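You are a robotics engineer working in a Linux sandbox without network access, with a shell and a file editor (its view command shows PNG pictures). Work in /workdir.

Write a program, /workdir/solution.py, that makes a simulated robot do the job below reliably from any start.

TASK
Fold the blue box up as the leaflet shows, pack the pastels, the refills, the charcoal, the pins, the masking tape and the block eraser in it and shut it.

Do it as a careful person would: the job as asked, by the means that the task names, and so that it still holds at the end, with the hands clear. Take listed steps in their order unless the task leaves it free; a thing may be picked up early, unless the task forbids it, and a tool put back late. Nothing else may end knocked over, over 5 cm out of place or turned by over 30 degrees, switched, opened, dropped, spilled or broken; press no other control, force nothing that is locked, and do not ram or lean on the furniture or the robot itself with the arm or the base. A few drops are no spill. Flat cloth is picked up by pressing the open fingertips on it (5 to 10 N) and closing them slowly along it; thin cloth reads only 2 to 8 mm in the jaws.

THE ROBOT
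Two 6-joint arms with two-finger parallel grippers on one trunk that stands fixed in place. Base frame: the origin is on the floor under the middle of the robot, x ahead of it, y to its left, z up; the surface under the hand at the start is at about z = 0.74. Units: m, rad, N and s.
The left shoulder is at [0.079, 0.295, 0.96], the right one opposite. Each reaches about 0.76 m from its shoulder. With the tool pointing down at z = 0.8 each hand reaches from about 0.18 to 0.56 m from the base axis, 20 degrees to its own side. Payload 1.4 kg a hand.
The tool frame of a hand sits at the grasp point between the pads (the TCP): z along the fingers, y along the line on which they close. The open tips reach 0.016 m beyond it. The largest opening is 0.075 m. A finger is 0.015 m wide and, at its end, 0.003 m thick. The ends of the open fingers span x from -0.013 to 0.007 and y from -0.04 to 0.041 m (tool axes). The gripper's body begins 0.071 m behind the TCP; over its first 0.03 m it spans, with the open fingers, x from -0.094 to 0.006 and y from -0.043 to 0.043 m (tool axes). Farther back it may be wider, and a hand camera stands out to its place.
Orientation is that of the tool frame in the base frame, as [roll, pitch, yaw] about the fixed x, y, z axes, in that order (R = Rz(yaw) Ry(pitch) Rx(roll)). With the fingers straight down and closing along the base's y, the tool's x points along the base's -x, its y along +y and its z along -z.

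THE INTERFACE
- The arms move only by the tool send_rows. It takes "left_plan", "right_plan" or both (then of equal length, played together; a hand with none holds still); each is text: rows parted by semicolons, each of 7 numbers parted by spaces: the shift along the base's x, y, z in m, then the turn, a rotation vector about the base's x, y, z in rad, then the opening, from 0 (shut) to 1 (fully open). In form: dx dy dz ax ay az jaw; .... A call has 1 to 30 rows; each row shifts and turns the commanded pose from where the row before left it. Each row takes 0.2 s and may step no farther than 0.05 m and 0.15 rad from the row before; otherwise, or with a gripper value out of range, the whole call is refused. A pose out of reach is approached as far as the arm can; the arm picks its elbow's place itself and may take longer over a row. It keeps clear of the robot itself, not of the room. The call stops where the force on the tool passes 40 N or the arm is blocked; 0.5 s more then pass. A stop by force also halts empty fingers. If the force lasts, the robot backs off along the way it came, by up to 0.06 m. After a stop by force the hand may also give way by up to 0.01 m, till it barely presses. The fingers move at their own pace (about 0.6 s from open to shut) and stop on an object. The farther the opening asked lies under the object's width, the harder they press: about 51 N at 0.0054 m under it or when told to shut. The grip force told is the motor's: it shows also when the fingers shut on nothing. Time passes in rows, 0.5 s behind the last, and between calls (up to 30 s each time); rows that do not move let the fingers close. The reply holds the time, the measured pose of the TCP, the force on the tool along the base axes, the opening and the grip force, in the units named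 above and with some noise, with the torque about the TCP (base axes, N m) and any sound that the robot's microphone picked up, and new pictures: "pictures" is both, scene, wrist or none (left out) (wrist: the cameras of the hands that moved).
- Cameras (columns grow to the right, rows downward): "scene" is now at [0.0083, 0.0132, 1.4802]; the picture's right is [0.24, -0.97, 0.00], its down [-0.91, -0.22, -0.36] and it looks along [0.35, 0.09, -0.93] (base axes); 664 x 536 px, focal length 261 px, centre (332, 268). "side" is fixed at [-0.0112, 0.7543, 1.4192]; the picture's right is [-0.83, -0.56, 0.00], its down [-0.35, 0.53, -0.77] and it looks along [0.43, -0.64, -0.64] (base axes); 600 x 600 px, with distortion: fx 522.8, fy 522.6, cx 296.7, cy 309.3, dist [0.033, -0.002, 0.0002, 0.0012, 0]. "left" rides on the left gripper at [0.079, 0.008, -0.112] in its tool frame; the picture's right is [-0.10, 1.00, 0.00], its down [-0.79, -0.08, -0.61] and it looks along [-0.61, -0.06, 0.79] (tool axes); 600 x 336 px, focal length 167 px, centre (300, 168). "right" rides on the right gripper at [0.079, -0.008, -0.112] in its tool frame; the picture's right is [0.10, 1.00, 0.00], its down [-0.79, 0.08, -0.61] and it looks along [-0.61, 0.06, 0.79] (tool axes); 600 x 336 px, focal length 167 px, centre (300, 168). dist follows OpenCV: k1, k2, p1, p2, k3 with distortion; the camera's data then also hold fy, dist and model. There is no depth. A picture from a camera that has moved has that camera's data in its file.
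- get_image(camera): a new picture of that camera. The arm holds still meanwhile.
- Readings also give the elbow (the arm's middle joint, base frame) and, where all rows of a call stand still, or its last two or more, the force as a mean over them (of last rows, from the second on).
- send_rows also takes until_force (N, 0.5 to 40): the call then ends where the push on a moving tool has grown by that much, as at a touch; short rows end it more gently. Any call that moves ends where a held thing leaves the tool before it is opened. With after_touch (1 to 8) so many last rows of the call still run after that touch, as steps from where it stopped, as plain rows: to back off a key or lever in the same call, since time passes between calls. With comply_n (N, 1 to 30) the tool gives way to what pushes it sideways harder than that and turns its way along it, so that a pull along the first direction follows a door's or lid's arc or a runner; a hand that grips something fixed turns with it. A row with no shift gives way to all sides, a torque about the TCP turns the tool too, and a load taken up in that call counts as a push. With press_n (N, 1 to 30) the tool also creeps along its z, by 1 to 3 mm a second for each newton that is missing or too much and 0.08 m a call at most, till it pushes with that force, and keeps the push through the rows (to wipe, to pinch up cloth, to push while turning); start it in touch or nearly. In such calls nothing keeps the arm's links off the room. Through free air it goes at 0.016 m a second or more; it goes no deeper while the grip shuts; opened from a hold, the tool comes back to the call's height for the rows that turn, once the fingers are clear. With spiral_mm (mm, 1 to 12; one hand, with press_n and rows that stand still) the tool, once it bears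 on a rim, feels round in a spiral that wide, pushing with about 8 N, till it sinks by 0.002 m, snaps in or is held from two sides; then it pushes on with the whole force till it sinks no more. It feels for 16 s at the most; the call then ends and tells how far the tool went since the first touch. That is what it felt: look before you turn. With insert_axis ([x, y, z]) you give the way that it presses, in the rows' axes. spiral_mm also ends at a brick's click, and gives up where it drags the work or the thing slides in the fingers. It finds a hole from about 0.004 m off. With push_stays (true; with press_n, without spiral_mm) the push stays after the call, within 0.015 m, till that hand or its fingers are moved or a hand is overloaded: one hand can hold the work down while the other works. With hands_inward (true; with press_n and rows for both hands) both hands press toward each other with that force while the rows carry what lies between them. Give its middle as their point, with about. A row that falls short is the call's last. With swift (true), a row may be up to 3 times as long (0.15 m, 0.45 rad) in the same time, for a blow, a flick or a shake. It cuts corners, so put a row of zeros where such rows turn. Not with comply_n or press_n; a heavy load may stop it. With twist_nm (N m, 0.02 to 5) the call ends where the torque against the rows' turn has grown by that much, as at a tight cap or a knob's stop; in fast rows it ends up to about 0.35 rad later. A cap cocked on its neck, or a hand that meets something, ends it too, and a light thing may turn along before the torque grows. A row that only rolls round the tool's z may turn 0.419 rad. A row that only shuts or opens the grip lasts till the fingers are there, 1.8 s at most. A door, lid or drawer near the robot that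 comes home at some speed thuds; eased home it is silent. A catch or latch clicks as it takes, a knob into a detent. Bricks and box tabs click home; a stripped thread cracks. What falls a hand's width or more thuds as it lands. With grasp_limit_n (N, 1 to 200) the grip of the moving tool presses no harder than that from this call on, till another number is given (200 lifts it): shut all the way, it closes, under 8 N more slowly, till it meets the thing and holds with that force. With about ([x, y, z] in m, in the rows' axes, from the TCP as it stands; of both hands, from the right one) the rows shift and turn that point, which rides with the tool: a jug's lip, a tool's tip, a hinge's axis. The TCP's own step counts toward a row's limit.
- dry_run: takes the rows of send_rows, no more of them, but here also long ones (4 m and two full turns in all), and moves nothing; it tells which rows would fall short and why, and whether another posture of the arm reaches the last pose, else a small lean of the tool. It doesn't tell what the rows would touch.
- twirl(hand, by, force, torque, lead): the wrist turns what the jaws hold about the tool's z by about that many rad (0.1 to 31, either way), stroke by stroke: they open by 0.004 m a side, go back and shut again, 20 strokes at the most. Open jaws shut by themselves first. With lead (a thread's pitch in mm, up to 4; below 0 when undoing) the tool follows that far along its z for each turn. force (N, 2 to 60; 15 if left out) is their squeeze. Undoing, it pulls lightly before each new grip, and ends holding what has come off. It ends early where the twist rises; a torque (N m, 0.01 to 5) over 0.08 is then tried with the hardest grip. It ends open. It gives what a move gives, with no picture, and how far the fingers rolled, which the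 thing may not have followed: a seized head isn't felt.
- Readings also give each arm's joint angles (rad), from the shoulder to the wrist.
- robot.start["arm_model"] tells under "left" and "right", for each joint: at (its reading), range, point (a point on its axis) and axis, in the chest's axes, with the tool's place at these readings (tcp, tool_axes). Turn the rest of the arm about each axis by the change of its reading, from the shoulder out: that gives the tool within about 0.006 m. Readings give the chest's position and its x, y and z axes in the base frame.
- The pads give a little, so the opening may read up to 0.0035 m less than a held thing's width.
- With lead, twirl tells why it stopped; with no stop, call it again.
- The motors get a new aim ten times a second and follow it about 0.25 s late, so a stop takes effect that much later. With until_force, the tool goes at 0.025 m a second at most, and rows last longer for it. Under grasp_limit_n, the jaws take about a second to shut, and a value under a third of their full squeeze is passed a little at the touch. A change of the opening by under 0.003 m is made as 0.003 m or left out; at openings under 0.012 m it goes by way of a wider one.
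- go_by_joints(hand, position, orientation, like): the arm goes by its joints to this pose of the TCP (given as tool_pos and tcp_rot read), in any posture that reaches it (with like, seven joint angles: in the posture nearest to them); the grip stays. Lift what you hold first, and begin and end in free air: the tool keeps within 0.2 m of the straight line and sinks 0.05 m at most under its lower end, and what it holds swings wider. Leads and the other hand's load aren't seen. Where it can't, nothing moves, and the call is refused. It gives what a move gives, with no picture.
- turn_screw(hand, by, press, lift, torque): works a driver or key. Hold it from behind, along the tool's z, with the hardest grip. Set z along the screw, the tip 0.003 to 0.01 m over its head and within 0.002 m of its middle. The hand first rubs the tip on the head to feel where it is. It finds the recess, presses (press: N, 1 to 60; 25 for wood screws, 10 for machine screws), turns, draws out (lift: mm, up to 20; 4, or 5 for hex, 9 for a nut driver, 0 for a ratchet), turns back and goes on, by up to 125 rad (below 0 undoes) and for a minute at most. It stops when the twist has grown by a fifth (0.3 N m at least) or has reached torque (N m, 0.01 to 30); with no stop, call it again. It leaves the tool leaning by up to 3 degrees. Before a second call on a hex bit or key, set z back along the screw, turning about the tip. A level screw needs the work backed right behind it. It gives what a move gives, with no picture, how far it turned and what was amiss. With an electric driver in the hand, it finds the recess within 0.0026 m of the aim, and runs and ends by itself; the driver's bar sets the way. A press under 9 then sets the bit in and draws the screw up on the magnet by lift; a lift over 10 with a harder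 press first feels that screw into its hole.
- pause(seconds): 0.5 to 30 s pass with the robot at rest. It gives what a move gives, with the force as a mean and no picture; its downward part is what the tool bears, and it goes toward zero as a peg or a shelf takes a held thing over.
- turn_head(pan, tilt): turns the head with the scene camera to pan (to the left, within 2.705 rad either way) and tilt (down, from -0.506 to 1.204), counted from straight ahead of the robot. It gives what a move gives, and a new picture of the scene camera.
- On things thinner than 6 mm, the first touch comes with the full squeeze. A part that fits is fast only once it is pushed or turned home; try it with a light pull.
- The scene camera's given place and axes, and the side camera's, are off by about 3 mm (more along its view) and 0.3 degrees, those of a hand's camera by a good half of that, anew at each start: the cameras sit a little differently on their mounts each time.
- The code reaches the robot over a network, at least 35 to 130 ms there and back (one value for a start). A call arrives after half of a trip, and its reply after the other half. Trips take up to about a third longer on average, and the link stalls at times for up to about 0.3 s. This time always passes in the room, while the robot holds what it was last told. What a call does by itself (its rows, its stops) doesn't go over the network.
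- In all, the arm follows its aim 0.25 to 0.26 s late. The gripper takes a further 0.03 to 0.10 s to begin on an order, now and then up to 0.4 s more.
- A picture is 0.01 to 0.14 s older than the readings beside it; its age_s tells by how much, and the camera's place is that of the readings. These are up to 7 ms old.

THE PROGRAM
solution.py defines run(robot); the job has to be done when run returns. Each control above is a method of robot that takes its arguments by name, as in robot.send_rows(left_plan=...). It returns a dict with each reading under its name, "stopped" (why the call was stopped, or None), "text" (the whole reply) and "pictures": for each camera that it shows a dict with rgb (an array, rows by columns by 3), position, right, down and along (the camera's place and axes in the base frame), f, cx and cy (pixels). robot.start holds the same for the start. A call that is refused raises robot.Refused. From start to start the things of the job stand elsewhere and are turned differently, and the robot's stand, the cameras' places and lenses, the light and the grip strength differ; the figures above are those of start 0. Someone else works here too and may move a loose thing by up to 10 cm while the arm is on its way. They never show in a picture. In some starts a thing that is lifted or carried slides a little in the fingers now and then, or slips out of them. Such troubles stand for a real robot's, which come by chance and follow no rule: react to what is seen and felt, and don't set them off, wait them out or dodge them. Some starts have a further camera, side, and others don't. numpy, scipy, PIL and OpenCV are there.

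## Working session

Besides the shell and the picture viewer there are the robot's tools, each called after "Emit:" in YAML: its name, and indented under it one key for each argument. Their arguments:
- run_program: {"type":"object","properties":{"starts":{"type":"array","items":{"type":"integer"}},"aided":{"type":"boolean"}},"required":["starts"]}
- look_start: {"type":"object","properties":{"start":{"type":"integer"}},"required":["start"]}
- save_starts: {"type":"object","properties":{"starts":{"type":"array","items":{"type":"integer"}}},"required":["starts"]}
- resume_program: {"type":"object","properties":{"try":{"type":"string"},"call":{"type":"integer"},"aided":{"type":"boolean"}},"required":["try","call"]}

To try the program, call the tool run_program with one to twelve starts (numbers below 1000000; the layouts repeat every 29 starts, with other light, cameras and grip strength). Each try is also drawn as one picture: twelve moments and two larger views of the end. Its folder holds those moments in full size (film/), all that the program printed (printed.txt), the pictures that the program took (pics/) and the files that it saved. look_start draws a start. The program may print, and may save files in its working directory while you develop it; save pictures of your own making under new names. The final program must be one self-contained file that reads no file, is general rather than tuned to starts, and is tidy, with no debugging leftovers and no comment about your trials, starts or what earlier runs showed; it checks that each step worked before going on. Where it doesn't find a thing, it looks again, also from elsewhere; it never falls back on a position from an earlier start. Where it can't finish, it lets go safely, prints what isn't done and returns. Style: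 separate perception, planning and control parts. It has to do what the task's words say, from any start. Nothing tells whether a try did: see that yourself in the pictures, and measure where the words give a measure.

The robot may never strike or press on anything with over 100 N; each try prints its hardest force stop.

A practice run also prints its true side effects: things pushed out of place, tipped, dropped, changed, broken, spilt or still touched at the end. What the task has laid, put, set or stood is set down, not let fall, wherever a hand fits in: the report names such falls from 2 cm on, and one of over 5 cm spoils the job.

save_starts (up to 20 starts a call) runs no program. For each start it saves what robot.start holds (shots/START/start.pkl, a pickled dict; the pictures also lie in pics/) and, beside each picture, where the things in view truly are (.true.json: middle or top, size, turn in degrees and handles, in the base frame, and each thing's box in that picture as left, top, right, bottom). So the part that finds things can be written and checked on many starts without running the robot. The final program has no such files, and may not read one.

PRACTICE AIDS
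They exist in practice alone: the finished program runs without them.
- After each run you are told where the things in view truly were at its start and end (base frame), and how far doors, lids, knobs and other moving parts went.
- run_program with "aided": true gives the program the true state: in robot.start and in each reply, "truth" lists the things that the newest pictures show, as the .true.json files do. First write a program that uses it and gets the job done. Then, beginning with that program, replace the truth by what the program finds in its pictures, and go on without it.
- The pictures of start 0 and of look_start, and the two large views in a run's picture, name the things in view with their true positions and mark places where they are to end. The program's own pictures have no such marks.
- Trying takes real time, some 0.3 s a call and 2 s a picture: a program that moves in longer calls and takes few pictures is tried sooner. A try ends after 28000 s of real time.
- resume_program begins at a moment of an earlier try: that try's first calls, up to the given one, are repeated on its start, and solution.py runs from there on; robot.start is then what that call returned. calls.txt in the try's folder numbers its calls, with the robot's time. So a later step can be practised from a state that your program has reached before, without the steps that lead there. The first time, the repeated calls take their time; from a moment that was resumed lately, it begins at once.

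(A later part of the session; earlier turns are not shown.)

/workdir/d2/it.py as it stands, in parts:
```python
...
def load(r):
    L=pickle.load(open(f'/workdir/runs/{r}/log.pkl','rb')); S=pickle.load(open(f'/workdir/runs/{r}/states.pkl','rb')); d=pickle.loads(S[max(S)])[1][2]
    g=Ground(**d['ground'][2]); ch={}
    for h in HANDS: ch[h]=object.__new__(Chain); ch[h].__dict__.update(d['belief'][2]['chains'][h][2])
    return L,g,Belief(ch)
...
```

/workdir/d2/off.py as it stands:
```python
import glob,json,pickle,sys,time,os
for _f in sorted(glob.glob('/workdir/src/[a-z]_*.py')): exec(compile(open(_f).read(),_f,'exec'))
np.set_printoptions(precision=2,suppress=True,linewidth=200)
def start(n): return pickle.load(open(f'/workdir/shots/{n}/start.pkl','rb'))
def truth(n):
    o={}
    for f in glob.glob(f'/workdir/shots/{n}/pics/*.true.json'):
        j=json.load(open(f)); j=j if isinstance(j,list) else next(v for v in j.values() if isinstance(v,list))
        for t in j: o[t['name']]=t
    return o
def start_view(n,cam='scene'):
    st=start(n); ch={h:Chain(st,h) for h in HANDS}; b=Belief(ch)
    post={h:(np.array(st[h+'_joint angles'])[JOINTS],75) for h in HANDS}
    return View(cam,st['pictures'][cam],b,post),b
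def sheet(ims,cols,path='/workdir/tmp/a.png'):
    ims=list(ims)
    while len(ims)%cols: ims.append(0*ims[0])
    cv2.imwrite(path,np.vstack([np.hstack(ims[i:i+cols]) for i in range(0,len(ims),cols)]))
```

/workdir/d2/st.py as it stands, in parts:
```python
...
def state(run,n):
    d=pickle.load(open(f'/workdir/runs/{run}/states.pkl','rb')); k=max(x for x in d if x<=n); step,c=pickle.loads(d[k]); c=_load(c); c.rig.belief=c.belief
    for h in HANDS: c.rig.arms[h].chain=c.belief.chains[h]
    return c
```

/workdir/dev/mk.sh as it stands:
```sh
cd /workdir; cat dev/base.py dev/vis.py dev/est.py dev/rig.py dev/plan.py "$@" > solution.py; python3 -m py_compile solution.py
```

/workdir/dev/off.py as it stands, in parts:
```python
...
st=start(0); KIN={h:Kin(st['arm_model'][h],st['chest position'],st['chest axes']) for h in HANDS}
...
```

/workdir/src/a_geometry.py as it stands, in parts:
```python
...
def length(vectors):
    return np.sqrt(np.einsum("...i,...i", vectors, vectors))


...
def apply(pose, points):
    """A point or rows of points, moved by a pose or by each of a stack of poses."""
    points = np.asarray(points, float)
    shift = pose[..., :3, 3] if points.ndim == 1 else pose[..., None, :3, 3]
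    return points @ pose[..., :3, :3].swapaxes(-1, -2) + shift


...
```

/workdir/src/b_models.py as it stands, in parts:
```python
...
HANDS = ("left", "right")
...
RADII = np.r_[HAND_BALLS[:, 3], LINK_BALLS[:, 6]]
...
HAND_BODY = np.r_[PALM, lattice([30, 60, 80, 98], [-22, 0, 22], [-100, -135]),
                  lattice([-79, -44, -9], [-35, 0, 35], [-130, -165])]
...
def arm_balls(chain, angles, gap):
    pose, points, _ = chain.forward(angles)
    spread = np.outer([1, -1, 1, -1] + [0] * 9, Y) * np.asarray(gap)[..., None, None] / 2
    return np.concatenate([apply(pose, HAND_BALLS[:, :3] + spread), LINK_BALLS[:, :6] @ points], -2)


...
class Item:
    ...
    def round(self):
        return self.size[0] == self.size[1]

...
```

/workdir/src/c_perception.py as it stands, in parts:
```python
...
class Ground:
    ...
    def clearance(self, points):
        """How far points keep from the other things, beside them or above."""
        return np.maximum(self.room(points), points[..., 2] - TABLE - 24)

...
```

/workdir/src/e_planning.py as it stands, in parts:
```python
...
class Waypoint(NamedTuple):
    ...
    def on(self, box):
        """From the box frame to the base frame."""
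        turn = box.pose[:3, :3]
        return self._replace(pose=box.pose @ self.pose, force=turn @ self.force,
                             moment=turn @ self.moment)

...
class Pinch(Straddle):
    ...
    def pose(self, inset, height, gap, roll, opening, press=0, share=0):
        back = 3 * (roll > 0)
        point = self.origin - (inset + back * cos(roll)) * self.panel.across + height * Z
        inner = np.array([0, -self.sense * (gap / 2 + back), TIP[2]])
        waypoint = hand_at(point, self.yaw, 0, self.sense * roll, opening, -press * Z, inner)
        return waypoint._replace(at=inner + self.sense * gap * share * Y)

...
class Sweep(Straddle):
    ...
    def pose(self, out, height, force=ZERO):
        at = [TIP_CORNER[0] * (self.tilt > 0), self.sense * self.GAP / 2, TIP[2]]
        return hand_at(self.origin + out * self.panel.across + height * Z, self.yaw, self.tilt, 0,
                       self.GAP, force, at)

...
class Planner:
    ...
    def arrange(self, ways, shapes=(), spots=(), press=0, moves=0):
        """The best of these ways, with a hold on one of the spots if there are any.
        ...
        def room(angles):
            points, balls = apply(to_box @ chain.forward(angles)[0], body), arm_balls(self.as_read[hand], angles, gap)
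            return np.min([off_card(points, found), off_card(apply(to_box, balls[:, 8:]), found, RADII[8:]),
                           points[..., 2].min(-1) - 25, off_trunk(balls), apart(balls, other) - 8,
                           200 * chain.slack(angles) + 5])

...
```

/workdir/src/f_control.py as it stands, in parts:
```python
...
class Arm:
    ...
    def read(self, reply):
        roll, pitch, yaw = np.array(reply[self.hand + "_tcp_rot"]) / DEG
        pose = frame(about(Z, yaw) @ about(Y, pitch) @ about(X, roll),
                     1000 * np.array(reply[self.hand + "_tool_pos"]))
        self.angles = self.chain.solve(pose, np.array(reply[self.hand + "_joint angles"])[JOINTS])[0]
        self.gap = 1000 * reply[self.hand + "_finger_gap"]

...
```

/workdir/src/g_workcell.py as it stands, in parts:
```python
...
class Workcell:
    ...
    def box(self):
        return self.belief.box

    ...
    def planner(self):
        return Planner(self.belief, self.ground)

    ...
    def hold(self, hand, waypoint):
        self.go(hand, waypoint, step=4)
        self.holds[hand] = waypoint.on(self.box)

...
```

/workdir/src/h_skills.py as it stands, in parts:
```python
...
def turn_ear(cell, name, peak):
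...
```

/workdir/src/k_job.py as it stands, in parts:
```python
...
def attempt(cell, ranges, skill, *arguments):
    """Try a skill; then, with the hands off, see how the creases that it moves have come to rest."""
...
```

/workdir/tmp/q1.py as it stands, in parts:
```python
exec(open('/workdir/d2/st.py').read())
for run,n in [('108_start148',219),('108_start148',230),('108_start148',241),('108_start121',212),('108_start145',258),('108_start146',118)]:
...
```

```bash
cd /workdir; cat d2/tr.sh; for r in 184 186; do echo == $r; awk '/STEP 11/,/STEP 12/' runs/124_start$r/trace.txt | cut -c1-260; done
```

```text
# tr.sh run from to [grep]
awk -v a=$2 -v b=$3 '{n=substr($1,2)+0} n>=a&&n<=b' /workdir/runs/$1/trace.txt | sed 's/  */ /g; s/_strip//; s/pinch_up/pi/; s/measure:[0-9]*/meas/; s/\.0\b//g' | grep -E "${4:-.}" | cut -c1-${W:-210}
== 184
#459 STEP 11 fold the far lid wing
#459 Pinch far wing room 18 hand=left cost=2 offset=-15 sense=1 roll=44   
#461   see pinch_up:2557 l 160/170 box 389,-77,-10 (err -1.3,1.0,0.5) 
#463   touch pinch_up:2559 l 0.4 -> 0.1 mount [-1.1 -0.2  0.4] F 8
#467 STOP pinch_up:2563 stopped in row 10 (left hand): the force on the tool passed its limit at 44 N (the readings are from
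#467 TROUBLE Trouble stopped in row 10 (left hand): the force on the tool passed its limit at 44 N (t
#471   see measure:2404 l 137/138 box 375,-80,-7 (err -2.5,0.3,0.5) fw=0/1 s1.00
#471 => @459 pinch_up ('far wing',) box 375,-80,-7 (err -2.5,0.3,0.5) fw=0/1
#471 Pinch far wing room 20 hand=left cost=0 offset=0 sense=1 roll=44   
#473   see pinch_up:2557 l 163/175 box 375,-79,-7 (err -2.4,0.9,0.3) 
#476   touch pinch_up:2559 l 0.1 -> 0.0 mount [-1.2 -0.2  0.6] F 5
#483   see measure:2404 l 123/123 box 352,-78,-6 (err -3.2,-1.1,0.3) fw=17/17 s1.00
#483 => @471 pinch_up ('far wing',) box 352,-78,-6 (err -3.2,-1.1,0.3) fw=17/17
#483 Sweep far wing room 20 hand=left cost=1 offset=0 sense=1 tilt=12 peak=152  hold 0,50 
#486   see prepare:2546 r 201/206 box 352,-76,-6 (err -2.8,0.9,0.4) 
#488   touch prepare:2546 r -0.5 -> -0.1 mount [ 0.4  1.6 -1.9] F 10
#490 SHORT sweep_over:2578 [('left hand out of reach, approached as far as the arm can', 'row 15 (row 15: the arm would meet the other arm; short by 0.011 m and 0.035 rad)')] 17 rows; apart 27 [[0.446, 0.825, 1.202, 1.013, 1.341, -1.218], [0.628, 0.813, 1.601,
#490 TROUBLE Trouble row 15 (row 15: the arm would meet the other arm; short by 0.011 m and 0.035 rad
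#491 SHORT let_go:2340 [('left hand out of reach, approached as far as the arm can', 'row 2 (row 2: the arm would meet the other arm; short by 0.018 m and 0.052 rad)')] 7 rows; apart 28 [[0.45, 0.85, 1.191, 1.053, 1.332, -1.224], [0.629, 0.813, 1.601, 0.726, 1
#492 SHORT let_go:2340 [('right hand out of reach, approached as far as the arm can', 'row 1 (row 1: the arm would meet the other arm; short by 0.006 m and 0.035 rad)')] 9 rows; apart 28 [[0.45, 0.851, 1.19, 1.059, 1.332, -1.226], [0.627, 0.815, 1.595, 0.717, 
#493 SHORT let_go:2340 [('left hand out of reach, approached as far as the arm can', 'row 2 (row 2: the arm would meet the other arm; short by 0.018 m and 0.052 rad)')] 8 rows; apart 25 [[0.454, 0.879, 1.176, 1.097, 1.324, -1.227], [0.627, 0.815, 1.595, 0.717,
#499   see measure:2404 r 127/130 box 353,-79,-6 (err -1.3,2.2,0.3) !fbe=89/77 fw=18/17 s1.00
#499 => @483 sweep_over ('far wing', 152, 5) box 353,-79,-6 (err -1.3,2.2,0.3) !fbe=89/77 fw=18/17
#499 Sweep far wing room 20 hand=left cost=1 offset=0 sense=1 tilt=12 peak=152  hold 0,50 
#502   see prepare:2546 r 189/194 box 351,-80,-6 (err -3.0,1.4,0.3) 
#504   touch prepare:2546 r 0.0 -> 0.0 mount [ 0.4  1.7 -1.9] F 9
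#506 SHORT sweep_over:2578 [('left hand out of reach, approached as far as the arm can', 'row 14 (row 14: the arm would meet the other arm; short by 0.016 m and 0.052 rad)')] 16 rows; apart 26 [[0.456, 0.829, 1.197, 1.01, 1.345, -1.198], [0.621, 0.804, 1.619, 
#506 TROUBLE Trouble row 14 (row 14: the arm would meet the other arm; short by 0.016 m and 0.052 rad
#507 SHORT let_go:2340 [('left hand out of reach, approached as far as the arm can', 'row 2 (row 2: the arm would meet the other arm; short by 0.023 m and 0.07 rad)')] 7 rows; apart 30 [[0.456, 0.863, 1.184, 1.052, 1.329, -1.21], [0.621, 0.804, 1.619, 0.718, 1
#513   see measure:2404 l 162/163 box 350,-84,-6 (err -3.5,-0.9,0.2) fw=18/17 s1.00
#513 => @499 sweep_over ('far wing', 152, 5) box 350,-84,-6 (err -3.5,-0.9,0.2) fw=18/17
#513 Sweep far wing room 20 hand=left cost=3 offset=-15 sense=1 tilt=12 peak=152  hold 0,50 
#516   see prepare:2546 r 205/212 box 349,-83,-6 (err -4.3,-0.4,0.2) 
#518   touch prepare:2546 r -0.6 -> -0.2 mount [ 0.4  1.7 -1.8] F 12
#521   see sweep_over:2578 l 213/230 box 351,-82,-6 (err -2.1,1.3,0.2) 
#527   see sweep_over:2586 l 90/104 box 345,-86,-4 (err -8.5,-0.8,-0.5) fw=83/84 s1.00
#530   lag far wing 152: 2.3
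#537   see measure:2404 l 200/205 box 352,-84,-4 (err -1.7,2.0,0.2) fw=91/90 s1.00
#537 => @513 sweep_over ('far wing', 152, 5) box 352,-84,-4 (err -1.7,2.0,0.2) fw=91/90
#537 STEP 12 pack the pastels
== 186
#545 STEP 11 fold the far lid wing
#545 Pinch far wing room 20 hand=left cost=0 offset=0 sense=1 roll=44   
#547   see pinch_up:2557 l 178/190 box 381,-4,-11 (err -5.1,1.1,-0.4) 
#549   touch pinch_up:2559 l -0.2 -> -0.0 mount [-0.2  0.5  1.4] F 9
#556   see measure:2404 l 104/119 box 374,-4,-12 (err -6.1,0.2,-0.1) fw=19/19 s1.00
#556 => @545 pinch_up ('far wing',) box 374,-4,-12 (err -6.1,0.2,-0.1) fw=19/19
#556 Sweep far wing room 20 hand=left cost=1 offset=0 sense=1 tilt=12 peak=152  hold 0,50 
#559   see prepare:2546 r 202/210 box 376,-6,-12 (err -4.2,-1.6,-0.1) 
#562   touch prepare:2546 r -1.1 -> -0.3 mount [ 3.6 -0.5 -0.7] F 8
#564 SHORT sweep_over:2578 [('left hand out of reach, approached as far as the arm can', 'row 22 (row 22: the arm would meet the other arm; short by 0.01 m and 0.035 rad)')] 24 rows; apart 29 [[0.291, 0.941, 0.993, 1.152, 1.364, -1.472], [0.724, 1.014, 1.215, 
#564 TROUBLE Trouble row 22 (row 22: the arm would meet the other arm; short by 0.01 m and 0.035 rad)
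#565 SHORT let_go:2340 [('left hand out of reach, approached as far as the arm can', 'row 2 (row 2: the arm would meet the other arm; short by 0.01 m and 0.017 rad)')] 7 rows; apart 28 [[0.298, 0.927, 1.044, 1.129, 1.377, -1.47], [0.724, 1.012, 1.219, 0.879, 1
#566 SHORT let_go:2340 [('right hand out of reach, approached as far as the arm can', 'row 2 (row 2: the arm would meet the other arm; short by 0.012 m and 0.035 rad)')] 9 rows; apart 26 [[0.3, 0.924, 1.049, 1.123, 1.382, -1.47], [0.725, 1.012, 1.21, 0.872, 1.
#567 SHORT let_go:2340 [('left hand out of reach, approached as far as the arm can', 'row 2 (row 2: the arm would meet the other arm; short by 0.013 m and 0.017 rad)')] 8 rows; apart 28 [[0.305, 0.913, 1.1, 1.099, 1.392, -1.466], [0.725, 1.012, 1.21, 0.872, 1.
#568 SHORT let_go:2340 [('right hand out of reach, approached as far as the arm can', 'row 1 (row 1: the arm would meet the other arm; short by 0.022 m and 0.087 rad)')] 8 rows; apart 28 [[0.305, 0.912, 1.103, 1.096, 1.392, -1.465], [0.723, 1.009, 1.213, 0.847
#569 SHORT let_go:2340 [('left hand out of reach, approached as far as the arm can', 'row 2 (row 2: the arm would meet the other arm; short by 0.011 m and 0.017 rad)')] 9 rows; apart 27 [[0.312, 0.909, 1.138, 1.079, 1.407, -1.459], [0.723, 1.009, 1.213, 0.847,
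#570 SHORT let_go:2340 [('right hand out of reach, approached as far as the arm can', 'row 1 (row 1: the arm would meet the other arm; short by 0.026 m and 0.105 rad)')] 9 rows; apart 25 [[0.312, 0.909, 1.14, 1.077, 1.408, -1.458], [0.723, 1.01, 1.209, 0.831, 
#571 SHORT let_go:2340 [('left hand out of reach, approached as far as the arm can', 'row 2 (row 2: the arm would meet the other arm; short by 0.01 m and 0.017 rad)')] 10 rows; apart 22 [[0.321, 0.91, 1.161, 1.069, 1.423, -1.451], [0.723, 1.011, 1.207, 0.833, 
#572 SHORT let_go:2340 [('right hand out of reach, approached as far as the arm can', 'row 1 (row 1: the arm would meet the other arm; short by 0.028 m and 0.105 rad)')] 10 rows; apart 22 [[0.321, 0.91, 1.16, 1.07, 1.423, -1.452], [0.724, 1.01, 1.207, 0.828, 1
#575   see measure:2404 l 145/165 box 371,-16,-11 (err -4.9,-0.2,0.5) !fbe=88/69 fw=19/19 s1.00
#575 => @556 sweep_over ('far wing', 152, 5) box 371,-16,-11 (err -4.9,-0.2,0.5) !fbe=88/69 fw=19/19
#575 Sweep far wing room 20 hand=left cost=0 offset=0 sense=-1 tilt=0 peak=152  hold -40,100 
#578   see prepare:2546 r 148/151 box 372,-18,-12 (err -4.3,-2.5,0.2) !fbe=88/69 
#581   touch prepare:2546 r 0.3 -> 0.1 mount [ 3.4 -0.5 -0.6] F 7
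#584   see sweep_over:2578 l 90/90 box 372,-18,-12 (err -4.0,-1.7,0.2) !fbe=88/69 
#589   see sweep_over:2586 l 39/39 box 370,-15,-12 (err -6.2,1.3,0.0) !fbe=88/69 fw=91/89 s1.00
#591   lag far wing 119: 6.7
#593   lag far wing 152: 2.0
#600   see measure:2404 l 52/52 box 371,-16,-12 (err -6.0,-0.5,-0.0) !fbe=88/69 fw=89/87 s1.00
#600 => @575 sweep_over ('far wing', 152, 5) box 371,-16,-12 (err -6.0,-0.5,-0.0) !fbe=88/69 fw=89/87
#600 STEP 12 pack the pastels
```

```bash
cd /workdir; awk '/STEP 7/,/STEP 9/' runs/124_start185/trace.txt | cut -c1-220 | head -70
```

```text
#169 STEP 7 turn in the far back ear
#169 EarTurn far back ear room 19 hand=right cost=2 first=16 peak=157  hold -50,220 
#171   see prepare:2546 l 193/227 box 346,-106,-1 (err 0.7,0.8,-0.4) 
#174 FORCE prepare:2546 {'left': [-7.9, 7.9, 31.2], 'right': [1.7, -1.5, -0.1]}
#174   touch prepare:2546 l -3.6 -> -0.9 mount [-0.7  0.6  1. ] F 31
#175 STOP prepare:2546 stopped in row 2 (left hand): the force on the tool passed its limit at 45 N (the readings are from 
#175 TROUBLE Trouble stopped in row 2 (left hand): the force on the tool passed its limit at 45 N (th
#179   see measure:2404 l 149/173 box 346,-109,-2 (err -0.3,-0.7,0.1) fbe=-3/-3 s0.89
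#179 => @169 turn_ear ('far back ear', 157) box 346,-109,-2 (err -0.3,-0.7,0.1) fbe=-3/-3
#179 EarTurn far back ear room 19 hand=right cost=3 first=24 peak=157  hold -50,220 
#181   see prepare:2546 l 217/245 box 344,-107,-2 (err -1.9,0.7,0.2) 
#183 STOP prepare:2546 stopped in row 4 (left hand): the force on the tool passed its limit at 41 N (the readings are from 
#183 TROUBLE Trouble stopped in row 4 (left hand): the force on the tool passed its limit at 41 N (th
#187   see measure:2404 l 136/168 box 347,-107,-1 (err 1.5,1.1,0.7) fbe=90/-3 s0.64
#187 => @179 turn_ear ('far back ear', 157) box 347,-107,-1 (err 1.5,1.1,0.7) fbe=90/-3
#187 STEP 8 lock the front wall
#187 Pinch inner room 20 hand=right cost=8 offset=15 sense=-1 roll=44   
#190   see pinch_up:2557 r 186/213 box 346,-109,-2 (err -0.1,-0.8,0.4) 
#192   touch pinch_up:2559 r -0.1 -> -0.0 mount [ 0.1  0.2 -0.5] F 17
#199   see measure:2404 r 189/202 box 352,-90,-3 (err 1.2,-0.1,-0.6) inn=9/12 s1.00
#199 => @187 pinch_up ('inner',) box 352,-90,-3 (err 1.2,-0.1,-0.6) inn=9/12
#199 Pinch inner room 20 hand=right cost=6 offset=15 sense=-1 roll=44   -> 375,-120,0 by WallGrip
#201   see slide:2519 r 138/166 box 351,-92,-3 (err -0.2,-2.3,-0.6) 
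#207   see slide:2527 r 176/205 box 376,-121,-0 (err -1.1,-2.4,-0.5) 
#207 Pinch inner room 20 hand=right cost=6 offset=15 sense=-1 roll=44   
#209   see pinch_up:2557 r 188/213 box 377,-121,-0 (err -0.0,-2.0,-0.4) 
#211   touch pinch_up:2559 r -0.2 -> -0.1 mount [ 0.2  0.2 -0.6] F 12
#219   see measure:2404 r 177/187 box 378,-101,-1 (err 0.2,1.4,-0.6) inn=20/23 s1.00
#219 => @199 pinch_up ('inner',) box 378,-101,-1 (err 0.2,1.4,-0.6) inn=20/23
#219 Crack  room 17 hand=right cost=0 tilt=0  hold 0,62 
#222   see prepare:2546 l 137/177 box 377,-102,-0 (err -0.9,-0.4,-0.4) !fbe=100/-3 
#224   touch prepare:2546 l 2.2 -> 0.6 mount [-0.6  0.6  1.2] F 6
#227   see crack_strip:2624 r 163/175 box 377,-101,-0 (err -1.4,1.5,-0.3) !fbe=99/-3 
#234 STOP crack_strip:2633 stopped in row 3 (right hand): the held thing left the tool; the commanded pose is now the measured 
#245   see measure:2404 r 202/242 box 377,-88,0 (err -1.9,-1.2,0.0) fro=26/29 top=68/44 inn=12/35 s1.00 s1.00 s1.00
#245 => @219 crack_strip () box 377,-88,0 (err -1.9,-1.2,0.0) fro=26/29 top=68/44 inn=12/35
#245 Tuck  room 20 hand=right cost=0 tilt=10  hold 0,35 -> 375,-105,0 by WallGrip
#248   see slide:2519 l 137/163 box 379,-88,0 (err -0.3,-0.7,0.4) !top=65/44 !inn=14/35 
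#254   see slide:2527 l 149/190 box 375,-104,1 (err -1.1,0.1,-0.5) !top=64/44 !inn=15/35 
#254 Tuck  room 20 hand=right cost=0 tilt=10  hold 0,35 
#256   see prepare:2546 l 144/186 box 376,-104,1 (err -0.4,-0.4,-0.4) !fbe=99/-3 
#258   touch prepare:2546 l 0.0 -> 0.0 mount [-0.7  0.6  1.1] F 8
#261   see tuck_strip:2660 r 188/212 box 376,-107,0 (err -0.5,1.3,0.5) !top=61/44 !inn=15/35 !fbe=99/-3 
#264 STOP tuck_strip:2663 stopped in row 16 (right hand): the held thing left the tool; the commanded pose is now the measured
#273   sink tuck_strip:2670 tip -6,-73,17.0 F 18 G 14 g 9.0 top=72.7 inn=107.5 lid=None
#282   sink tuck_strip:2670 tip -8,-73,20.3 F 20 G 52 g 8.4 top=70.8 inn=109.4 lid=None
#291   sink tuck_strip:2670 tip -10,-73,20.8 F 18 G 18 g 8.8 top=69.5 inn=110.6 lid=None
#298   see measure:2404 r 140/150 box 374,-106,-0 (err -1.3,0.3,-0.5) fro=53/52 top=15/44 inn=93/66 s1.00 s1.00 s1.00
#298 => @245 tuck_strip () box 374,-106,-0 (err -1.3,0.3,-0.5) fro=53/52 top=15/44 inn=93/66
#298 Crack  room 17 hand=right cost=0 tilt=0  hold 0,62 
#301   see prepare:2546 l 122/164 box 374,-107,-1 (err -1.2,-1.0,-0.8) !inn=93/66 !fbe=100/-3 
#303   touch prepare:2546 l 1.3 -> 0.4 mount [-0.6  0.6  1.1] F 5
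#306   see crack_strip:2624 r 134/145 box 374,-105,-0 (err -0.7,1.3,-0.4) !top=18/44 !inn=91/65 !fbe=100/-3 
#312 STOP crack_strip:2631 stopped in row 18 (right hand): the held thing left the tool; the commanded pose is now the measured
#324   see measure:2404 r 177/219 box 376,-95,-1 (err 0.1,-1.6,-0.5) fro=31/31 top=67/60 inn=9/16 s0.96 s0.96 s0.95
#324 => @298 crack_strip () box 376,-95,-1 (err 0.1,-1.6,-0.5) fro=31/31 top=67/60 inn=9/16
#324 Tuck  room 20 hand=right cost=0 tilt=10  hold 0,35 
#327   see prepare:2546 l 140/178 box 375,-95,-1 (err -0.6,-1.9,-0.7) !inn=9/16 !fbe=99/-3 
#329   touch prepare:2546 l -0.4 -> -0.1 mount [-0.7  0.6  1.1] F 9
#332   see tuck_strip:2660 r 179/202 box 377,-98,-1 (err -0.5,-1.7,0.4) !top=69/60 !inn=8/16 
#338 TROUBLE Trouble the inner wall does not come home
#344   see measure:2404 r 228/238 box 374,-94,-1 (err -0.5,-0.2,0.3) fro=52/50 top=18/61 inn=82/38 s0.95 s0.95 s0.92
#344 => @324 tuck_strip () box 374,-94,-1 (err -0.5,-0.2,0.3) fro=52/50 top=18/61 inn=82/38
#344 Crack  room 17 hand=right cost=0 tilt=0  hold 0,62 -> 375,-105,0 by WallGrip
#347   see slide:2519 l 122/163 box 374,-94,-0 (err 0.2,0.2,0.6) !top=19/61 !inn=82/38 
#354   see slide:2527 l 127/170 box 377,-105,0 (err -1.1,0.1,0.3) !top=20/61 !inn=81/38 !ffe=78/84 
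#354 Crack  room 17 hand=right cost=0 tilt=0  hold 0,62 
#356   see prepare:2546 l 133/185 box 378,-104,0 (err 0.5,0.6,0.4) !inn=81/38 !fbe=100/-3 
#359   touch prepare:2546 l 1.0 -> 0.3 mount [-0.6  0.6  1.1] F 5
#362   see crack_strip:2624 r 147/171 box 378,-105,0 (err -0.2,-0.2,0.4) !top=21/61 !inn=80/38 !ffe=78/84 !fbe=100/-3 
```

```bash
cd /workdir; cat d2/st.py; grep -h "meet the other arm" runs/1[01][0-9]_*/trace.txt runs/12*/trace.txt | grep SHORT | grep -v let_go | cut -c1-40 | head -40; grep -l "meet the other arm" runs/*/trace.txt | wc -l; grep -h "SHORT" runs/124_start18[46]/trace.txt | grep -v let_go | sed 's/.*apart/apart/'
```

```text
exec(open('/workdir/d2/off.py').read()); exec(open('/workdir/d2/hooks.py').read().split("def _dump")[0].split("_call=Rig.call")[0])
_h=open('/workdir/d2/hooks.py').read(); exec(_h[_h.index('def _load'):_h.index('_STATES={}')])
def state(run,n):
    d=pickle.load(open(f'/workdir/runs/{run}/states.pkl','rb')); k=max(x for x in d if x<=n); step,c=pickle.loads(d[k]); c=_load(c); c.rig.belief=c.belief
    for h in HANDS: c.rig.arms[h].chain=c.belief.chains[h]
    return c
#490 SHORT sweep_over:2578 [('left hand 
#506 SHORT sweep_over:2578 [('left hand 
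#564 SHORT sweep_over:2578 [('left hand 
11
apart 27 [[0.446, 0.825, 1.202, 1.013, 1.341, -1.218], [0.628, 0.813, 1.601, 0.727, 1.576, 1.213]]
apart 26 [[0.456, 0.829, 1.197, 1.01, 1.345, -1.198], [0.621, 0.804, 1.619, 0.718, 1.573, 1.204]]
apart 29 [[0.291, 0.941, 0.993, 1.152, 1.364, -1.472], [0.724, 1.014, 1.215, 0.883, 1.584, 1.483]]
```

```bash
cd /workdir; cat d2/wp.py; python3 d2/wp.py 124_start185 169 190 l "(0,0,600,336)" 2
```

```text
# wp.py run from to [cam] [scale] : sheet of watched pictures
import sys,pickle,numpy as np,cv2
L=pickle.load(open('/workdir/runs/%s/log.pkl'%sys.argv[1],'rb')); a,b=int(sys.argv[2]),int(sys.argv[3]); cam=sys.argv[4] if len(sys.argv)>4 else ''
crop=eval(sys.argv[5]) if len(sys.argv)>5 else None; cols=int(sys.argv[6]) if len(sys.argv)>6 else 3
ims=[]
for r in L:
    if a<=r['n']<=b and (cam in('','all') or r['name'][0]==cam[0] and (r['name']==cam or len(cam)==1)):
        im=np.ascontiguousarray(r['pic']['rgb'][...,::-1])
        if r['name'] in('left','right'): im=im[::-1,::-1]
        if crop: im=im[crop[1]:crop[3],crop[0]:crop[2]]
        im=cv2.resize(im,(1200//cols,int(1200//cols*im.shape[0]/im.shape[1])),interpolation=cv2.INTER_CUBIC); cv2.putText(im,'%d %s'%(r['n'],r['tag'][-12:]),(3,14),0,.45,(0,255,255),1); ims.append(im)
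h=max(i.shape[0] for i in ims); ims=[np.pad(i,((0,h-i.shape[0]),(0,0),(0,0))) for i in ims]
while len(ims)%cols: ims.append(ims[0]*0)
cv2.imwrite('/workdir/tmp/w.png',np.vstack([np.hstack(ims[i:i+cols]) for i in range(0,len(ims),cols)])); print(len(ims))
6
```

View /workdir/tmp/w.png

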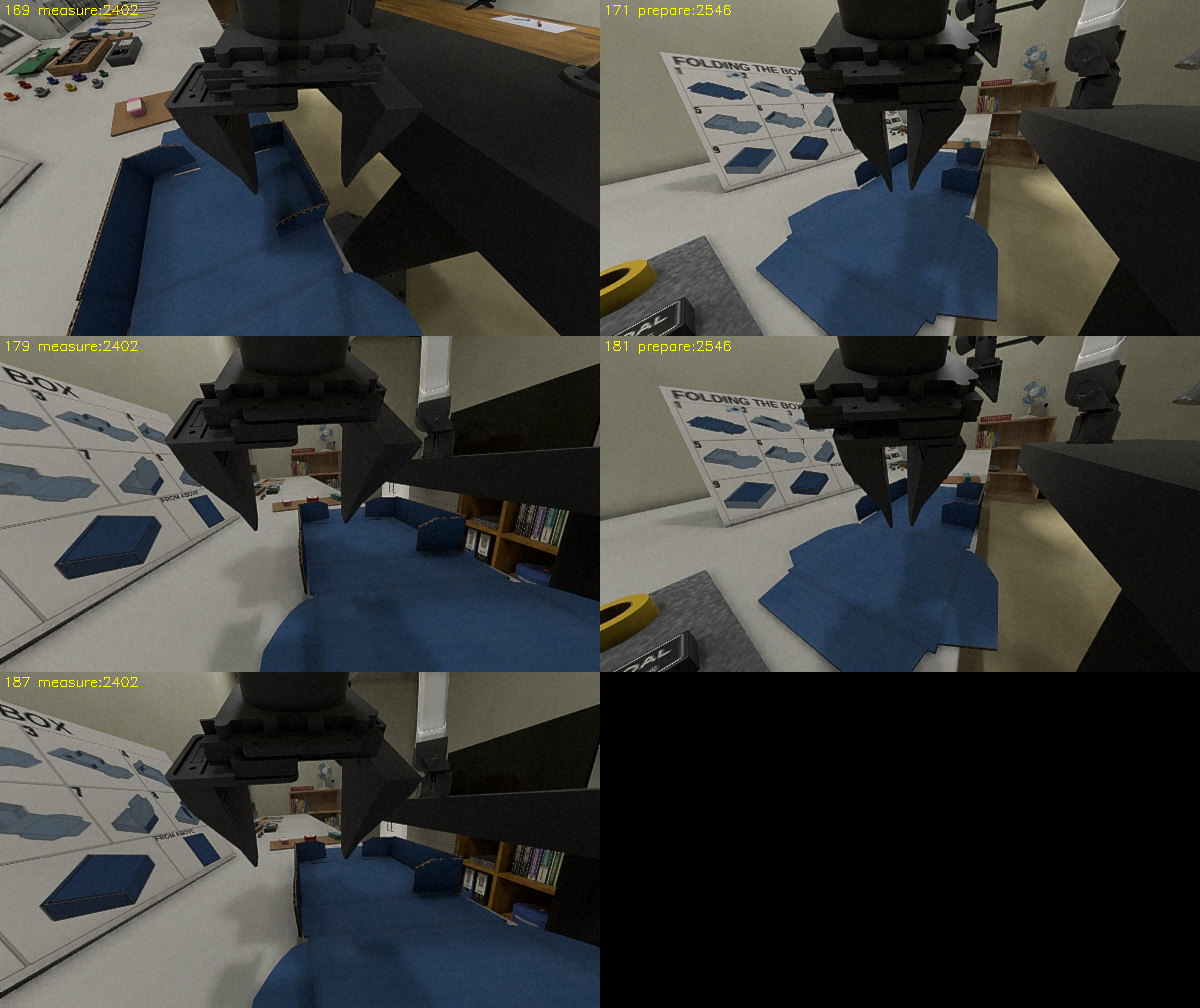

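```bash
cd /workdir; ls runs/124_start185 | head -20; cat > tmp/t2.py <<'E'
exec(open('/workdir/d2/st.py').read())
import glob,re
c=state('124_start184',483)
names=['f1','f2','f3','f4','c1','c2','c3','c4','palm','body','cam','cam2','wrist','L0','L1','L2','L3','L4','L5','U1','U2','U3']
for f in sorted(glob.glob('/workdir/runs/*/trace.txt')):
    for l in open(f):
        if 'SHORT' in l and 'meet the other' in l and 'apart' in l and '[[' in l:
            a=np.array(eval(l[l.index('[['):]))
            B=[arm_balls(c.belief.chains[h],a[i],g) for i,(h,g) in enumerate(zip(HANDS,(45,15)))]
            D=length(B[0][:,None]-B[1][None])-RADII-RADII[:,None]
            o=np.argsort(D,axis=None)[:3]
            print(f.split('/')[-2],l.split()[0],l.split()[2][:10],l.split("'")[1][:5],[(names[i//22],names[i%22],round(D.flat[i])) for i in o])
E
python3 tmp/t2.py | awk '!/let_go/ || NR%3==0' | head -40
```

```text
calls.txt
film
film.png
log.pkl
pics
printed.txt
sag.pkl
solution.py
states.pkl
trace.txt
065_start5 #295 let_go:189 left  [('L4', 'U2', 2), ('L5', 'U2', 4), ('L5', 'U1', 12)]
066_start0 #346 turn_ear:2 right [('L4', 'cam', -5), ('L5', 'cam', 26), ('wrist', 'cam', 39)]
066_start0 #347 let_go:191 right [('L4', 'cam', -6), ('L5', 'cam', 26), ('wrist', 'cam', 39)]
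066_start2 #228 turn_ear:2 right [('L4', 'cam', 9), ('L5', 'cam', 41), ('wrist', 'cam', 55)]
067_start0 #367 turn_ear:2 right [('L4', 'cam', -3), ('L5', 'cam', 28), ('wrist', 'cam', 41)]
067_start0 #369 let_go:191 right [('L4', 'cam', -4), ('L5', 'cam', 28), ('wrist', 'cam', 40)]
079_start12 #563 turn_ear:2 left  [('c1', 'cam', 10), ('L4', 'L1', 14), ('palm', 'cam', 20)]
084_start62 #261 turn_ear:2 right [('L1', 'L4', 19), ('L2', 'L5', 23), ('cam', 'c1', 24)]
084_start62 #262 let_go:226 right [('L1', 'L4', 19), ('L2', 'L5', 22), ('cam', 'c1', 23)]
093_start100 #193 turn_ear:2 right [('palm', 'c2', 16), ('L1', 'L4', 22), ('L5', 'L4', 23)]
093_start100 #212 turn_ear:2 right [('L2', 'L5', 17), ('L1', 'L4', 18), ('L1', 'L5', 21)]
093_start100 #214 let_go:229 right [('L2', 'L5', 11), ('L1', 'L4', 18), ('L2', 'L1', 20)]
093_start100 #217 let_go:229 left  [('L2', 'L5', 6), ('L2', 'L4', 16), ('L2', 'L1', 18)]
093_start100 #219 measure:23 right [('L2', 'L5', 5), ('L2', 'L4', 14), ('L2', 'L1', 16)]
093_start100 #220 let_go:229 left  [('L2', 'L5', 5), ('L2', 'L4', 15), ('cam', 'c1', 17)]
093_start100 #223 let_go:229 right [('L2', 'L5', 4), ('L2', 'L4', 12), ('L2', 'L1', 17)]
093_start100 #226 prepare:24 right [('L2', 'L4', -1), ('L2', 'L5', 1), ('L3', 'L5', 11)]
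093_start100 #229 let_go:229 left  [('L2', 'L4', -1), ('L2', 'L5', 1), ('L3', 'L5', 11)]
093_start100 #232 let_go:229 right [('L2', 'L4', -3), ('L3', 'L5', -1), ('L2', 'L5', 3)]
093_start100 #233 measure:23 right [('L2', 'L4', -4), ('L3', 'L5', -1), ('L2', 'L5', 3)]
093_start100 #235 let_go:229 left  [('L2', 'L4', -5), ('L3', 'L5', -1), ('L2', 'L5', 1)]
093_start100 #238 let_go:229 right [('L2', 'L4', -4), ('L3', 'L5', -1), ('L2', 'L5', 2)]
093_start100 #240 prepare:24 right [('L2', 'L4', -4), ('L3', 'L5', -1), ('L2', 'L5', 2)]
093_start100 #241 let_go:229 left  [('L2', 'L4', -4), ('L3', 'L5', -1), ('L2', 'L5', 2)]
093_start100 #244 let_go:229 right [('L2', 'L4', -5), ('L3', 'L5', -2), ('L2', 'L5', 0)]
093_start100 #247 measure:23 right [('L2', 'L4', -5), ('L3', 'L5', -2), ('L2', 'L5', 0)]
093_start100 #250 let_go:229 left  [('L2', 'L4', -6), ('L3', 'L5', -2), ('L2', 'L5', -1)]
093_start100 #253 let_go:229 right [('L2', 'L4', -6), ('L3', 'L5', -2), ('L2', 'L5', 0)]
093_start100 #254 prepare:24 right [('L2', 'L4', -6), ('L3', 'L5', -2), ('L2', 'L5', -1)]
093_start100 #256 let_go:229 left  [('L2', 'L4', -6), ('L3', 'L5', -2), ('L2', 'L5', -1)]
093_start100 #259 let_go:229 right [('L2', 'L4', -6), ('L3', 'L5', -2), ('L2', 'L5', -1)]
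093_start100 #261 measure:23 right [('L2', 'L4', -6), ('L3', 'L5', -2), ('L2', 'L5', -1)]
093_start100 #262 let_go:229 left  [('L2', 'L4', -6), ('L3', 'L5', -2), ('L2', 'L5', -1)]
093_start100 #265 let_go:229 right [('L2', 'L4', -6), ('L3', 'L5', -2), ('L2', 'L5', -1)]
093_start102 #431 sweep_over left  [('cam', 'L4', 13), ('cam2', 'L4', 19), ('cam', 'L5', 27)]
093_start102 #434 let_go:229 left  [('cam', 'L4', 16), ('cam2', 'L4', 22), ('c3', 'L4', 25)]
124_start184 #490 sweep_over left  [('c2', 'L4', 27), ('palm', 'L4', 34), ('c2', 'L5', 45)]
124_start184 #492 let_go:234 right [('palm', 'L4', 28), ('c2', 'L4', 29), ('palm', 'L5', 46)]
124_start184 #506 sweep_over left  [('c2', 'L4', 26), ('palm', 'L4', 34), ('c2', 'L5', 44)]
124_start184 #507 let_go:234 left  [('c2', 'L4', 30), ('palm', 'L4', 31), ('palm', 'L5', 49)]
```

```bash
cd /workdir; grep -n "class Ground" -A62 src/c_perception.py; grep -n "def observe_box" -A62 src/c_perception.py; grep -n "refills" runs/124_start190/trace.txt | cut -c1-150 | head -12;  grep -n "item . pins" runs/124_start190/trace.txt | cut -c1-150 | head -3
```

```text
546:class Ground:
547-    """Where the box may lie."""
548-    edge: float             # x of the table's near edge
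549-    limit: float            # x up to which the blank lay, so that nothing stands in the way
550-    distance: np.ndarray    # on the map: how far it is to the next other thing
551-
552-    def room(self, points):
553-        rows = np.rint((points[..., 0] - MAP_X[0]) / MAP_STEP).astype(int)
554-        columns = np.rint((points[..., 1] - MAP_Y[0]) / MAP_STEP).astype(int)
555-        return self.distance[rows.clip(0, len(MAP_X) - 1), columns.clip(0, len(MAP_Y) - 1)]
556-
557-    def clearance(self, points):
558-        """How far points keep from the other things, beside them or above."""
559-        return np.maximum(self.room(points), points[..., 2] - TABLE - 24)
560-
561-    def level(self, point):
562-        """The height at which a thing lies: on a pad, or else on the box or the table."""
563-        return TABLE + (5 if self.room(point) < 0 else 2)
564-
565-
566-def signed_distance(taken):
567-    outside, inside = (cv2.distanceTransform(mask, cv2.DIST_L2, 5) for mask in (1 - taken, taken))
568-    return MAP_STEP * (outside - inside + taken - 0.5)
569-
570-
571-def survey_ground(view, box):
572-    colour = from_above(view.colour, view.camera, MAP_X, MAP_Y, TABLE + 2)
573-    card = from_above(render(view.camera, box, 1)[0], view.camera, MAP_X, MAP_Y, TABLE + 2) > 0.2
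574-    card = cv2.dilate(card.astype(np.uint8), np.ones((5, 5), np.uint8))
575-    bare = (colour.min(2) > 0.55) & (np.ptp(colour, axis=2) < 0.2 * colour.max(2))
576-    taken = cv2.morphologyEx((~bare & (card == 0)).astype(np.uint8), cv2.MORPH_OPEN, np.ones((3, 3)))
577-    ahead = abs(MAP_Y - box.y) < 300
578-    bright = cv2.erode((bare & (colour.min(2) > 0.72)).astype(np.uint8), np.ones((3, 3)))
579-    edge = np.percentile(MAP_X[bright[:, ahead].argmax(0)], 30) - MAP_STEP
580-    taken[MAP_X < edge + 12] = 0
581-    return Ground(edge, box.corners()[:, 0].max(), signed_distance(taken))
470:def observe_box(belief, views, ranges=None, reaches=(14, 7, 3)):
471-    """Fit the box to the views; creases with a range are searched for.  A good fit is kept."""
472-    ranges = ranges or {}
473-    _, mean, cover = belief.prior(views)
474-    fit = fit_box(views, mean, cover, mean, reaches, without=ranges)
475-    if ranges:
476-        angles = likeliest_angles(views, fit, ranges)
477-        belief.expect_angles(angles, 8)
478-        _, mean, cover = belief.prior(views)
479-        for name, angle in angles.items():
480-            fit.values[CREASES.index(name) - len(CREASES)] = angle
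481-    fit = fit_box(views, mean, cover, fit.values, (6, 3, 2) if ranges else (2,))
482-    if fit.support() > 0.55:
483-        belief.absorb(views, fit)
484-    return fit
485-
486-
487-def locate_box(view, shapes, yaws):
488-    """Of the boxes that are folded like these and have these yaws, the one that best covers the blue."""
489-    seen = from_above((2 * view.blue - 1) * view.free, view.camera, MAP_X, MAP_Y, TABLE)
490-    span = MAP_STEP * np.arange(-85, 86)
491-    seen = np.pad(seen, len(span) // 2)
492-    found = []
493-    for box, yaw in itertools.product(shapes, yaws):
494-        drawn = render(view.camera, replace(box, yaw=yaw), 1)[0]
495-        drawn = from_above(drawn, view.camera, box.x + span, box.y + span, TABLE)
496-        rim = cv2.dilate(drawn, np.ones((9, 9), np.uint8)) - drawn
497-        score = cv2.matchTemplate(seen, drawn - 0.5 * rim, cv2.TM_CCORR)
498-        row, column = np.unravel_index(score.argmax(), score.shape)
499-        found.append((score.max(), drawn.sum(), box.placed(MAP_X[row], MAP_Y[column], yaw)))
500-    score, area, box = max(found, key=lambda entry: entry[0])
501-    return box if score > 0.3 * area else None
502-
503-
504-# ---- the fingertips in a hand's own picture ------------------------------------------
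505-
506-FINGER_SIGHTS = np.array([[3, 40.6, 13.9], [3, -39.9, 13.9]])  # where open fingers look 6 px wide
507-
508-
509-def finger_sight(view, guess):
510-    """The pixel at which a finger is 6 px wide, if it stands out from a plain ground."""
511-    window = cv2.getRectSubPix(view.colour[..., 2].copy(), (21, 25), tuple(guess))
512-    window = blur(cv2.resize(window, None, fx=8, fy=8, interpolation=cv2.INTER_CUBIC), 3)
513-    around = np.r_[window[:16].ravel(), window[:100, :8].ravel(), window[:100, -8:].ravel()]
514-    ground, finger = np.median(around), np.percentile(window[140:], 15)
515-    dark = window < (ground + finger) / 2
516-    row = np.argmax(dark.sum(1) >= 48)
517-    if row < 20 or ground < 1.6 * finger or np.percentile(abs(around / ground - 1), 95) > 0.2:
518-        return None
519-    return guess + (np.array([np.flatnonzero(dark[row]).mean(), row]) + 0.5) / 8 - (10.5, 12.5)
520-
521-
522-def observe_fingers(belief, view, angles):
523-    """Learn from the open fingers how the camera sits on its hand."""
524-    tool = belief.chains[view.name].forward(angles)[0]
525-    for point in FINGER_SIGHTS:
526-        guess = view.told.pixels(apply(tool, point))
527-        sight = finger_sight(view, guess)
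528-        if sight is not None:
529-            slopes = view.told.pixels(apply(tool, point - np.eye(3))) - guess
530-            belief.absorb_mount(view.name, slopes.T, sight - guess)
531-
532-
172:#460   item s refills 598,-382,745 y80 true 592,-382,745 y81 t0
184:#478 STEP 13 pack the refills
186:#483   item r refills none true 549,-374,745 y81 t0
187:#483 TROUBLE Trouble no sign of the refills
188:#487   item s refills 555,-374,745 y80 true 549,-374,745 y81 t0
189:#487 TROUBLE Trouble no hand gets at the refills
190:#489   item s refills 555,-374,745 y80 true 549,-374,745 y81 t0
191:#489 TROUBLE Trouble no hand gets at the refills
192:#491   item s refills 555,-374,745 y80 true 549,-374,745 y81 t0
193:#491 TROUBLE Trouble no hand gets at the refills
194:#493   item s refills 555,-374,745 y80 true 549,-374,745 y81 t0
195:#493 TROUBLE Trouble no hand gets at the refills
174:#460   item s pins 516,-364,742 y0 true 509,-364,744 y71 t0
```

```bash
cd /workdir; cat > tmp/t3.py <<'E'
exec(open('/workdir/d2/st.py').read())
c=state('124_start185',169)
class Got(Exception): pass
def prep(cell,ways,shapes=(),spots=(),press=23):
    least = 75 if cell.packed else -60 if cell.box.angles["front"] > 10 else -np.inf
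    raise Got(cell.planner.arrange(ways,shapes,[s for s in spots if s[1]>least],press,0))
prepare=prep
try: turn_ear(c,'far back ear',157)
except Got as e: p=e.args[0]
w=p.hold.on(c.box); print(p.room,np.round(w.pose,2)); print('tilt',np.degrees(np.arccos(-w.pose[2,2])))
b=apply(w.pose,HAND_BODY); o=np.argsort(b[:,2])[:6]; print(b[o].round(), c.ground.clearance(b)[o], c.ground.room(b[o]), c.ground.edge)
L=pickle.load(open('/workdir/runs/124_start185/log.pkl','rb'))
for e in L[:1]:
    for k,t in e['truth'].items():
        if 'blue' not in k and t.get('centre') and t['centre'][1]>0.05 and t['centre'][0]<0.6: print(k,t['centre'],t.get('size'),t.get('yaw'))
E
python3 tmp/t3.py
```

```text
18.754314832315075 [[ -0.46   0.84   0.29 298.91]
 [  0.71   0.54  -0.45 115.14]
 [ -0.53   0.    -0.85 759.97]
 [  0.     0.     0.     1.  ]]
tilt 32.0
[[225. 230. 793.]
 [244. 242. 793.]
 [207. 218. 793.]
 [234. 217. 802.]
 [252. 229. 802.]
 [215. 205. 802.]] [62.   42.79 78.79 54.79 38.38 73.15] [62.   42.79 78.79 54.79 34.   73.15] 248.0
pastels [0.335, 0.273, 0.753] [0.072, 0.04, 0.017] -92.0
charcoal [0.42, 0.265, 0.753] [0.068, 0.028, 0.016] -102.0
masking tape [0.504, 0.256, 0.754] [0.041, 0.041, 0.018] -93.0
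felt pad [0.42, 0.265, 0.742] [0.116, 0.26, 0.005] -96.0
```

```bash
cd /workdir; cp -r src src_bak_124; grep -E "STEP (12|18|21)" runs/124_start18[4679]/trace.txt; cat d2/mk.sh; cat > tmp/x1.py <<'E'
RESUME=[('124_start186',600,0),('124_start189',int([l for l in open('/workdir/runs/124_start189/trace.txt') if 'STEP 21' in l][0][1:].split()[0]),0)]
WATCH=('turn_ear',); CAMS=()
def nudge(c,peak):
    attempt(c,{'far back ear':(50,110,10)},turn_ear,'far back ear',peak); return True
STEPS=[('m',lambda c:attempt(c,{'far back ear':(-10,110,10)},lambda c:None)),('x',nudge,100),('x',nudge,115)]
E
bash d2/mk.sh "$(cat tmp/x1.py)"; python3 -c "import solution" && echo ok
```

```text
runs/124_start184/trace.txt:#537 STEP 12 pack the pastels
runs/124_start184/trace.txt:#656 STEP 18 check the near lid wing
runs/124_start184/trace.txt:#663 STEP 21 raise the back wall
runs/124_start186/trace.txt:#600 STEP 12 pack the pastels
runs/124_start186/trace.txt:#721 STEP 18 check the near lid wing
runs/124_start186/trace.txt:#731 STEP 21 raise the back wall
runs/124_start187/trace.txt:#520 STEP 12 pack the pastels
runs/124_start187/trace.txt:#644 STEP 18 check the near lid wing
runs/124_start187/trace.txt:#651 STEP 21 raise the back wall
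runs/124_start189/trace.txt:#482 STEP 12 pack the pastels
runs/124_start189/trace.txt:#599 STEP 18 check the near lid wing
runs/124_start189/trace.txt:#612 STEP 21 raise the back wall
# mk.sh ["python settings"] : development build;  mk.sh final : the program itself
cd /workdir; python3 - "$1" <<'P'
import glob,sys
s='\n\n\n'.join(open(f).read().strip('\n') for f in sorted(glob.glob('src/[a-z]_*.py')))+'\n'
if sys.argv[1]!='final': s+=open('d2/hooks.py').read()+sys.argv[1]+'\n'
open('solution.py','w').write(s); compile(s,'solution.py','exec')
P
ok
```

Emit:
resume_program:
  try: "124_start186"
  call: 600
  aided: true

```text
start 186: the program ran to its end; ended at 1440 s after 52 calls; force stops 0; side effects: none; picture: runs/125_start186/film.png
truly, at the start (base frame, m): blue box middle [0.494, -0.007, 0.741], turned 9.0 degrees; pastels middle [0.398, 0.354, 0.753], turned -83.0 degrees; blue box inside top [0.493, -0.005, 0.743], turned 9.0 degrees; refills middle [0.422, -0.255, 0.753], turned -165.0 degrees; charcoal middle [0.483, 0.359, 0.753], turned -93.0 degrees; pins middle [0.439, -0.338, 0.753], turned -175.0 degrees; masking tape middle [0.568, 0.364, 0.754], turned -84.0 degrees; block eraser middle [0.456, -0.421, 0.753], turned -166.0 degrees; blue box left lid wing middle [0.354, 0.166, 0.741], turned to 0.0 degrees (shut 90.0, open 0.0); blue box left back ear middle [0.36, 0.07, 0.741], turned to 0.0 degrees (shut 90.0, open 0.0); blue box left front ear middle [0.391, -0.125, 0.741], turned to -0.0 degrees (shut 90.0, open 0.0); blue box lid middle [0.463, 0.181, 0.741], turned to 0.0 degrees (shut 90.0, open 0.0); blue box left side middle [0.375, -0.026, 0.741], turned to 0.0 degrees (shut 90.0, open 0.0); blue box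 back wall middle [0.478, 0.089, 0.741], turned to -0.0 degrees (shut 90.0, open 0.0); blue box lid flap middle [0.449, 0.268, 0.741], turned to 0.0 degrees (shut 90.0, open 0.0); blue box wall top middle [0.514, -0.13, 0.741], turned to -0.0 degrees (shut 90.0, open 0.0)
truly, at the end (base frame, m): blue box middle [0.38, -0.071, 0.742], turned -2.0 degrees; pastels middle [0.422, 0.369, 0.753], turned -83.0 degrees; blue box inside top [0.38, -0.069, 0.743], turned -2.0 degrees; refills middle [0.396, -0.277, 0.753], turned -156.0 degrees; charcoal middle [0.507, 0.374, 0.753], turned -93.0 degrees; pins middle [0.426, -0.356, 0.753], turned -166.0 degrees; masking tape middle [0.592, 0.379, 0.754], turned -84.0 degrees; block eraser middle [0.456, -0.436, 0.753], turned -157.0 degrees; cork pad middle [0.426, -0.357, 0.742], turned -159.0 degrees; felt pad middle [0.508, 0.375, 0.742], turned -87.0 degrees; blue box lid flap middle [0.387, 0.193, 0.76], turned to 74.5 degrees (shut 90.0, open 0.0); blue box left front ear middle [0.311, -0.14, 0.765], turned to 89.6 degrees (shut 90.0, open 0.0); blue box wall top middle [0.378, -0.142, 0.789], turned to 88.0 degrees (shut 90.0, open 0.0); blue box front wall middle [0.378, -0.145, 0.765], turned to 89.4 degrees (shut 90.0, open 0.0); blue box inner wall middle [0.378, -0.138, 0.766], turned to 91.1 degrees (shut 90.0, open 0.0); blue box left lid wing middle [0.295, 0.125, 0.759], turned to 93.4 degrees (shut 90.0, open 0.0)
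truly, parts that move: blue box left lid wing turns from 90 (shut) to 0 (open) degrees: 0 at the start, 0 to 158.1 on the way, 93.4 at the end; blue box left back ear turns from 90 (shut) to 0 (open) degrees: 0 at the start, -33.8 to 156.8 on the way, 90 at the end; blue box left front ear turns from 90 (shut) to 0 (open) degrees: -0 at the start, -33.3 to 146.8 on the way, 89.6 at the end; blue box lid turns from 90 (shut) to 0 (open) degrees: 0 at the start, -0.2 to 1.9 on the way, 0 at the end; blue box left side turns from 90 (shut) to 0 (open) degrees: 0 at the start, 0 to 149.7 on the way, 89.2 at the end; blue box back wall turns from 90 (shut) to 0 (open) degrees: -0 at the start, -1.7 to 3.2 on the way, -0 at the end; blue box lid flap turns from 90 (shut) to 0 (open) degrees: 0 at the start, 0 to 145.6 on the way, 74.5 at the end; blue box wall top turns from 90 (shut) to 0 (open) degrees: -0 at the start, -1.7 to 91.2 on the way, 88 at the end
| 0@600 <l:70 | 1@603 tu:87 | 2@631 tu:86 | END@651 t=1440 cpu=21
```

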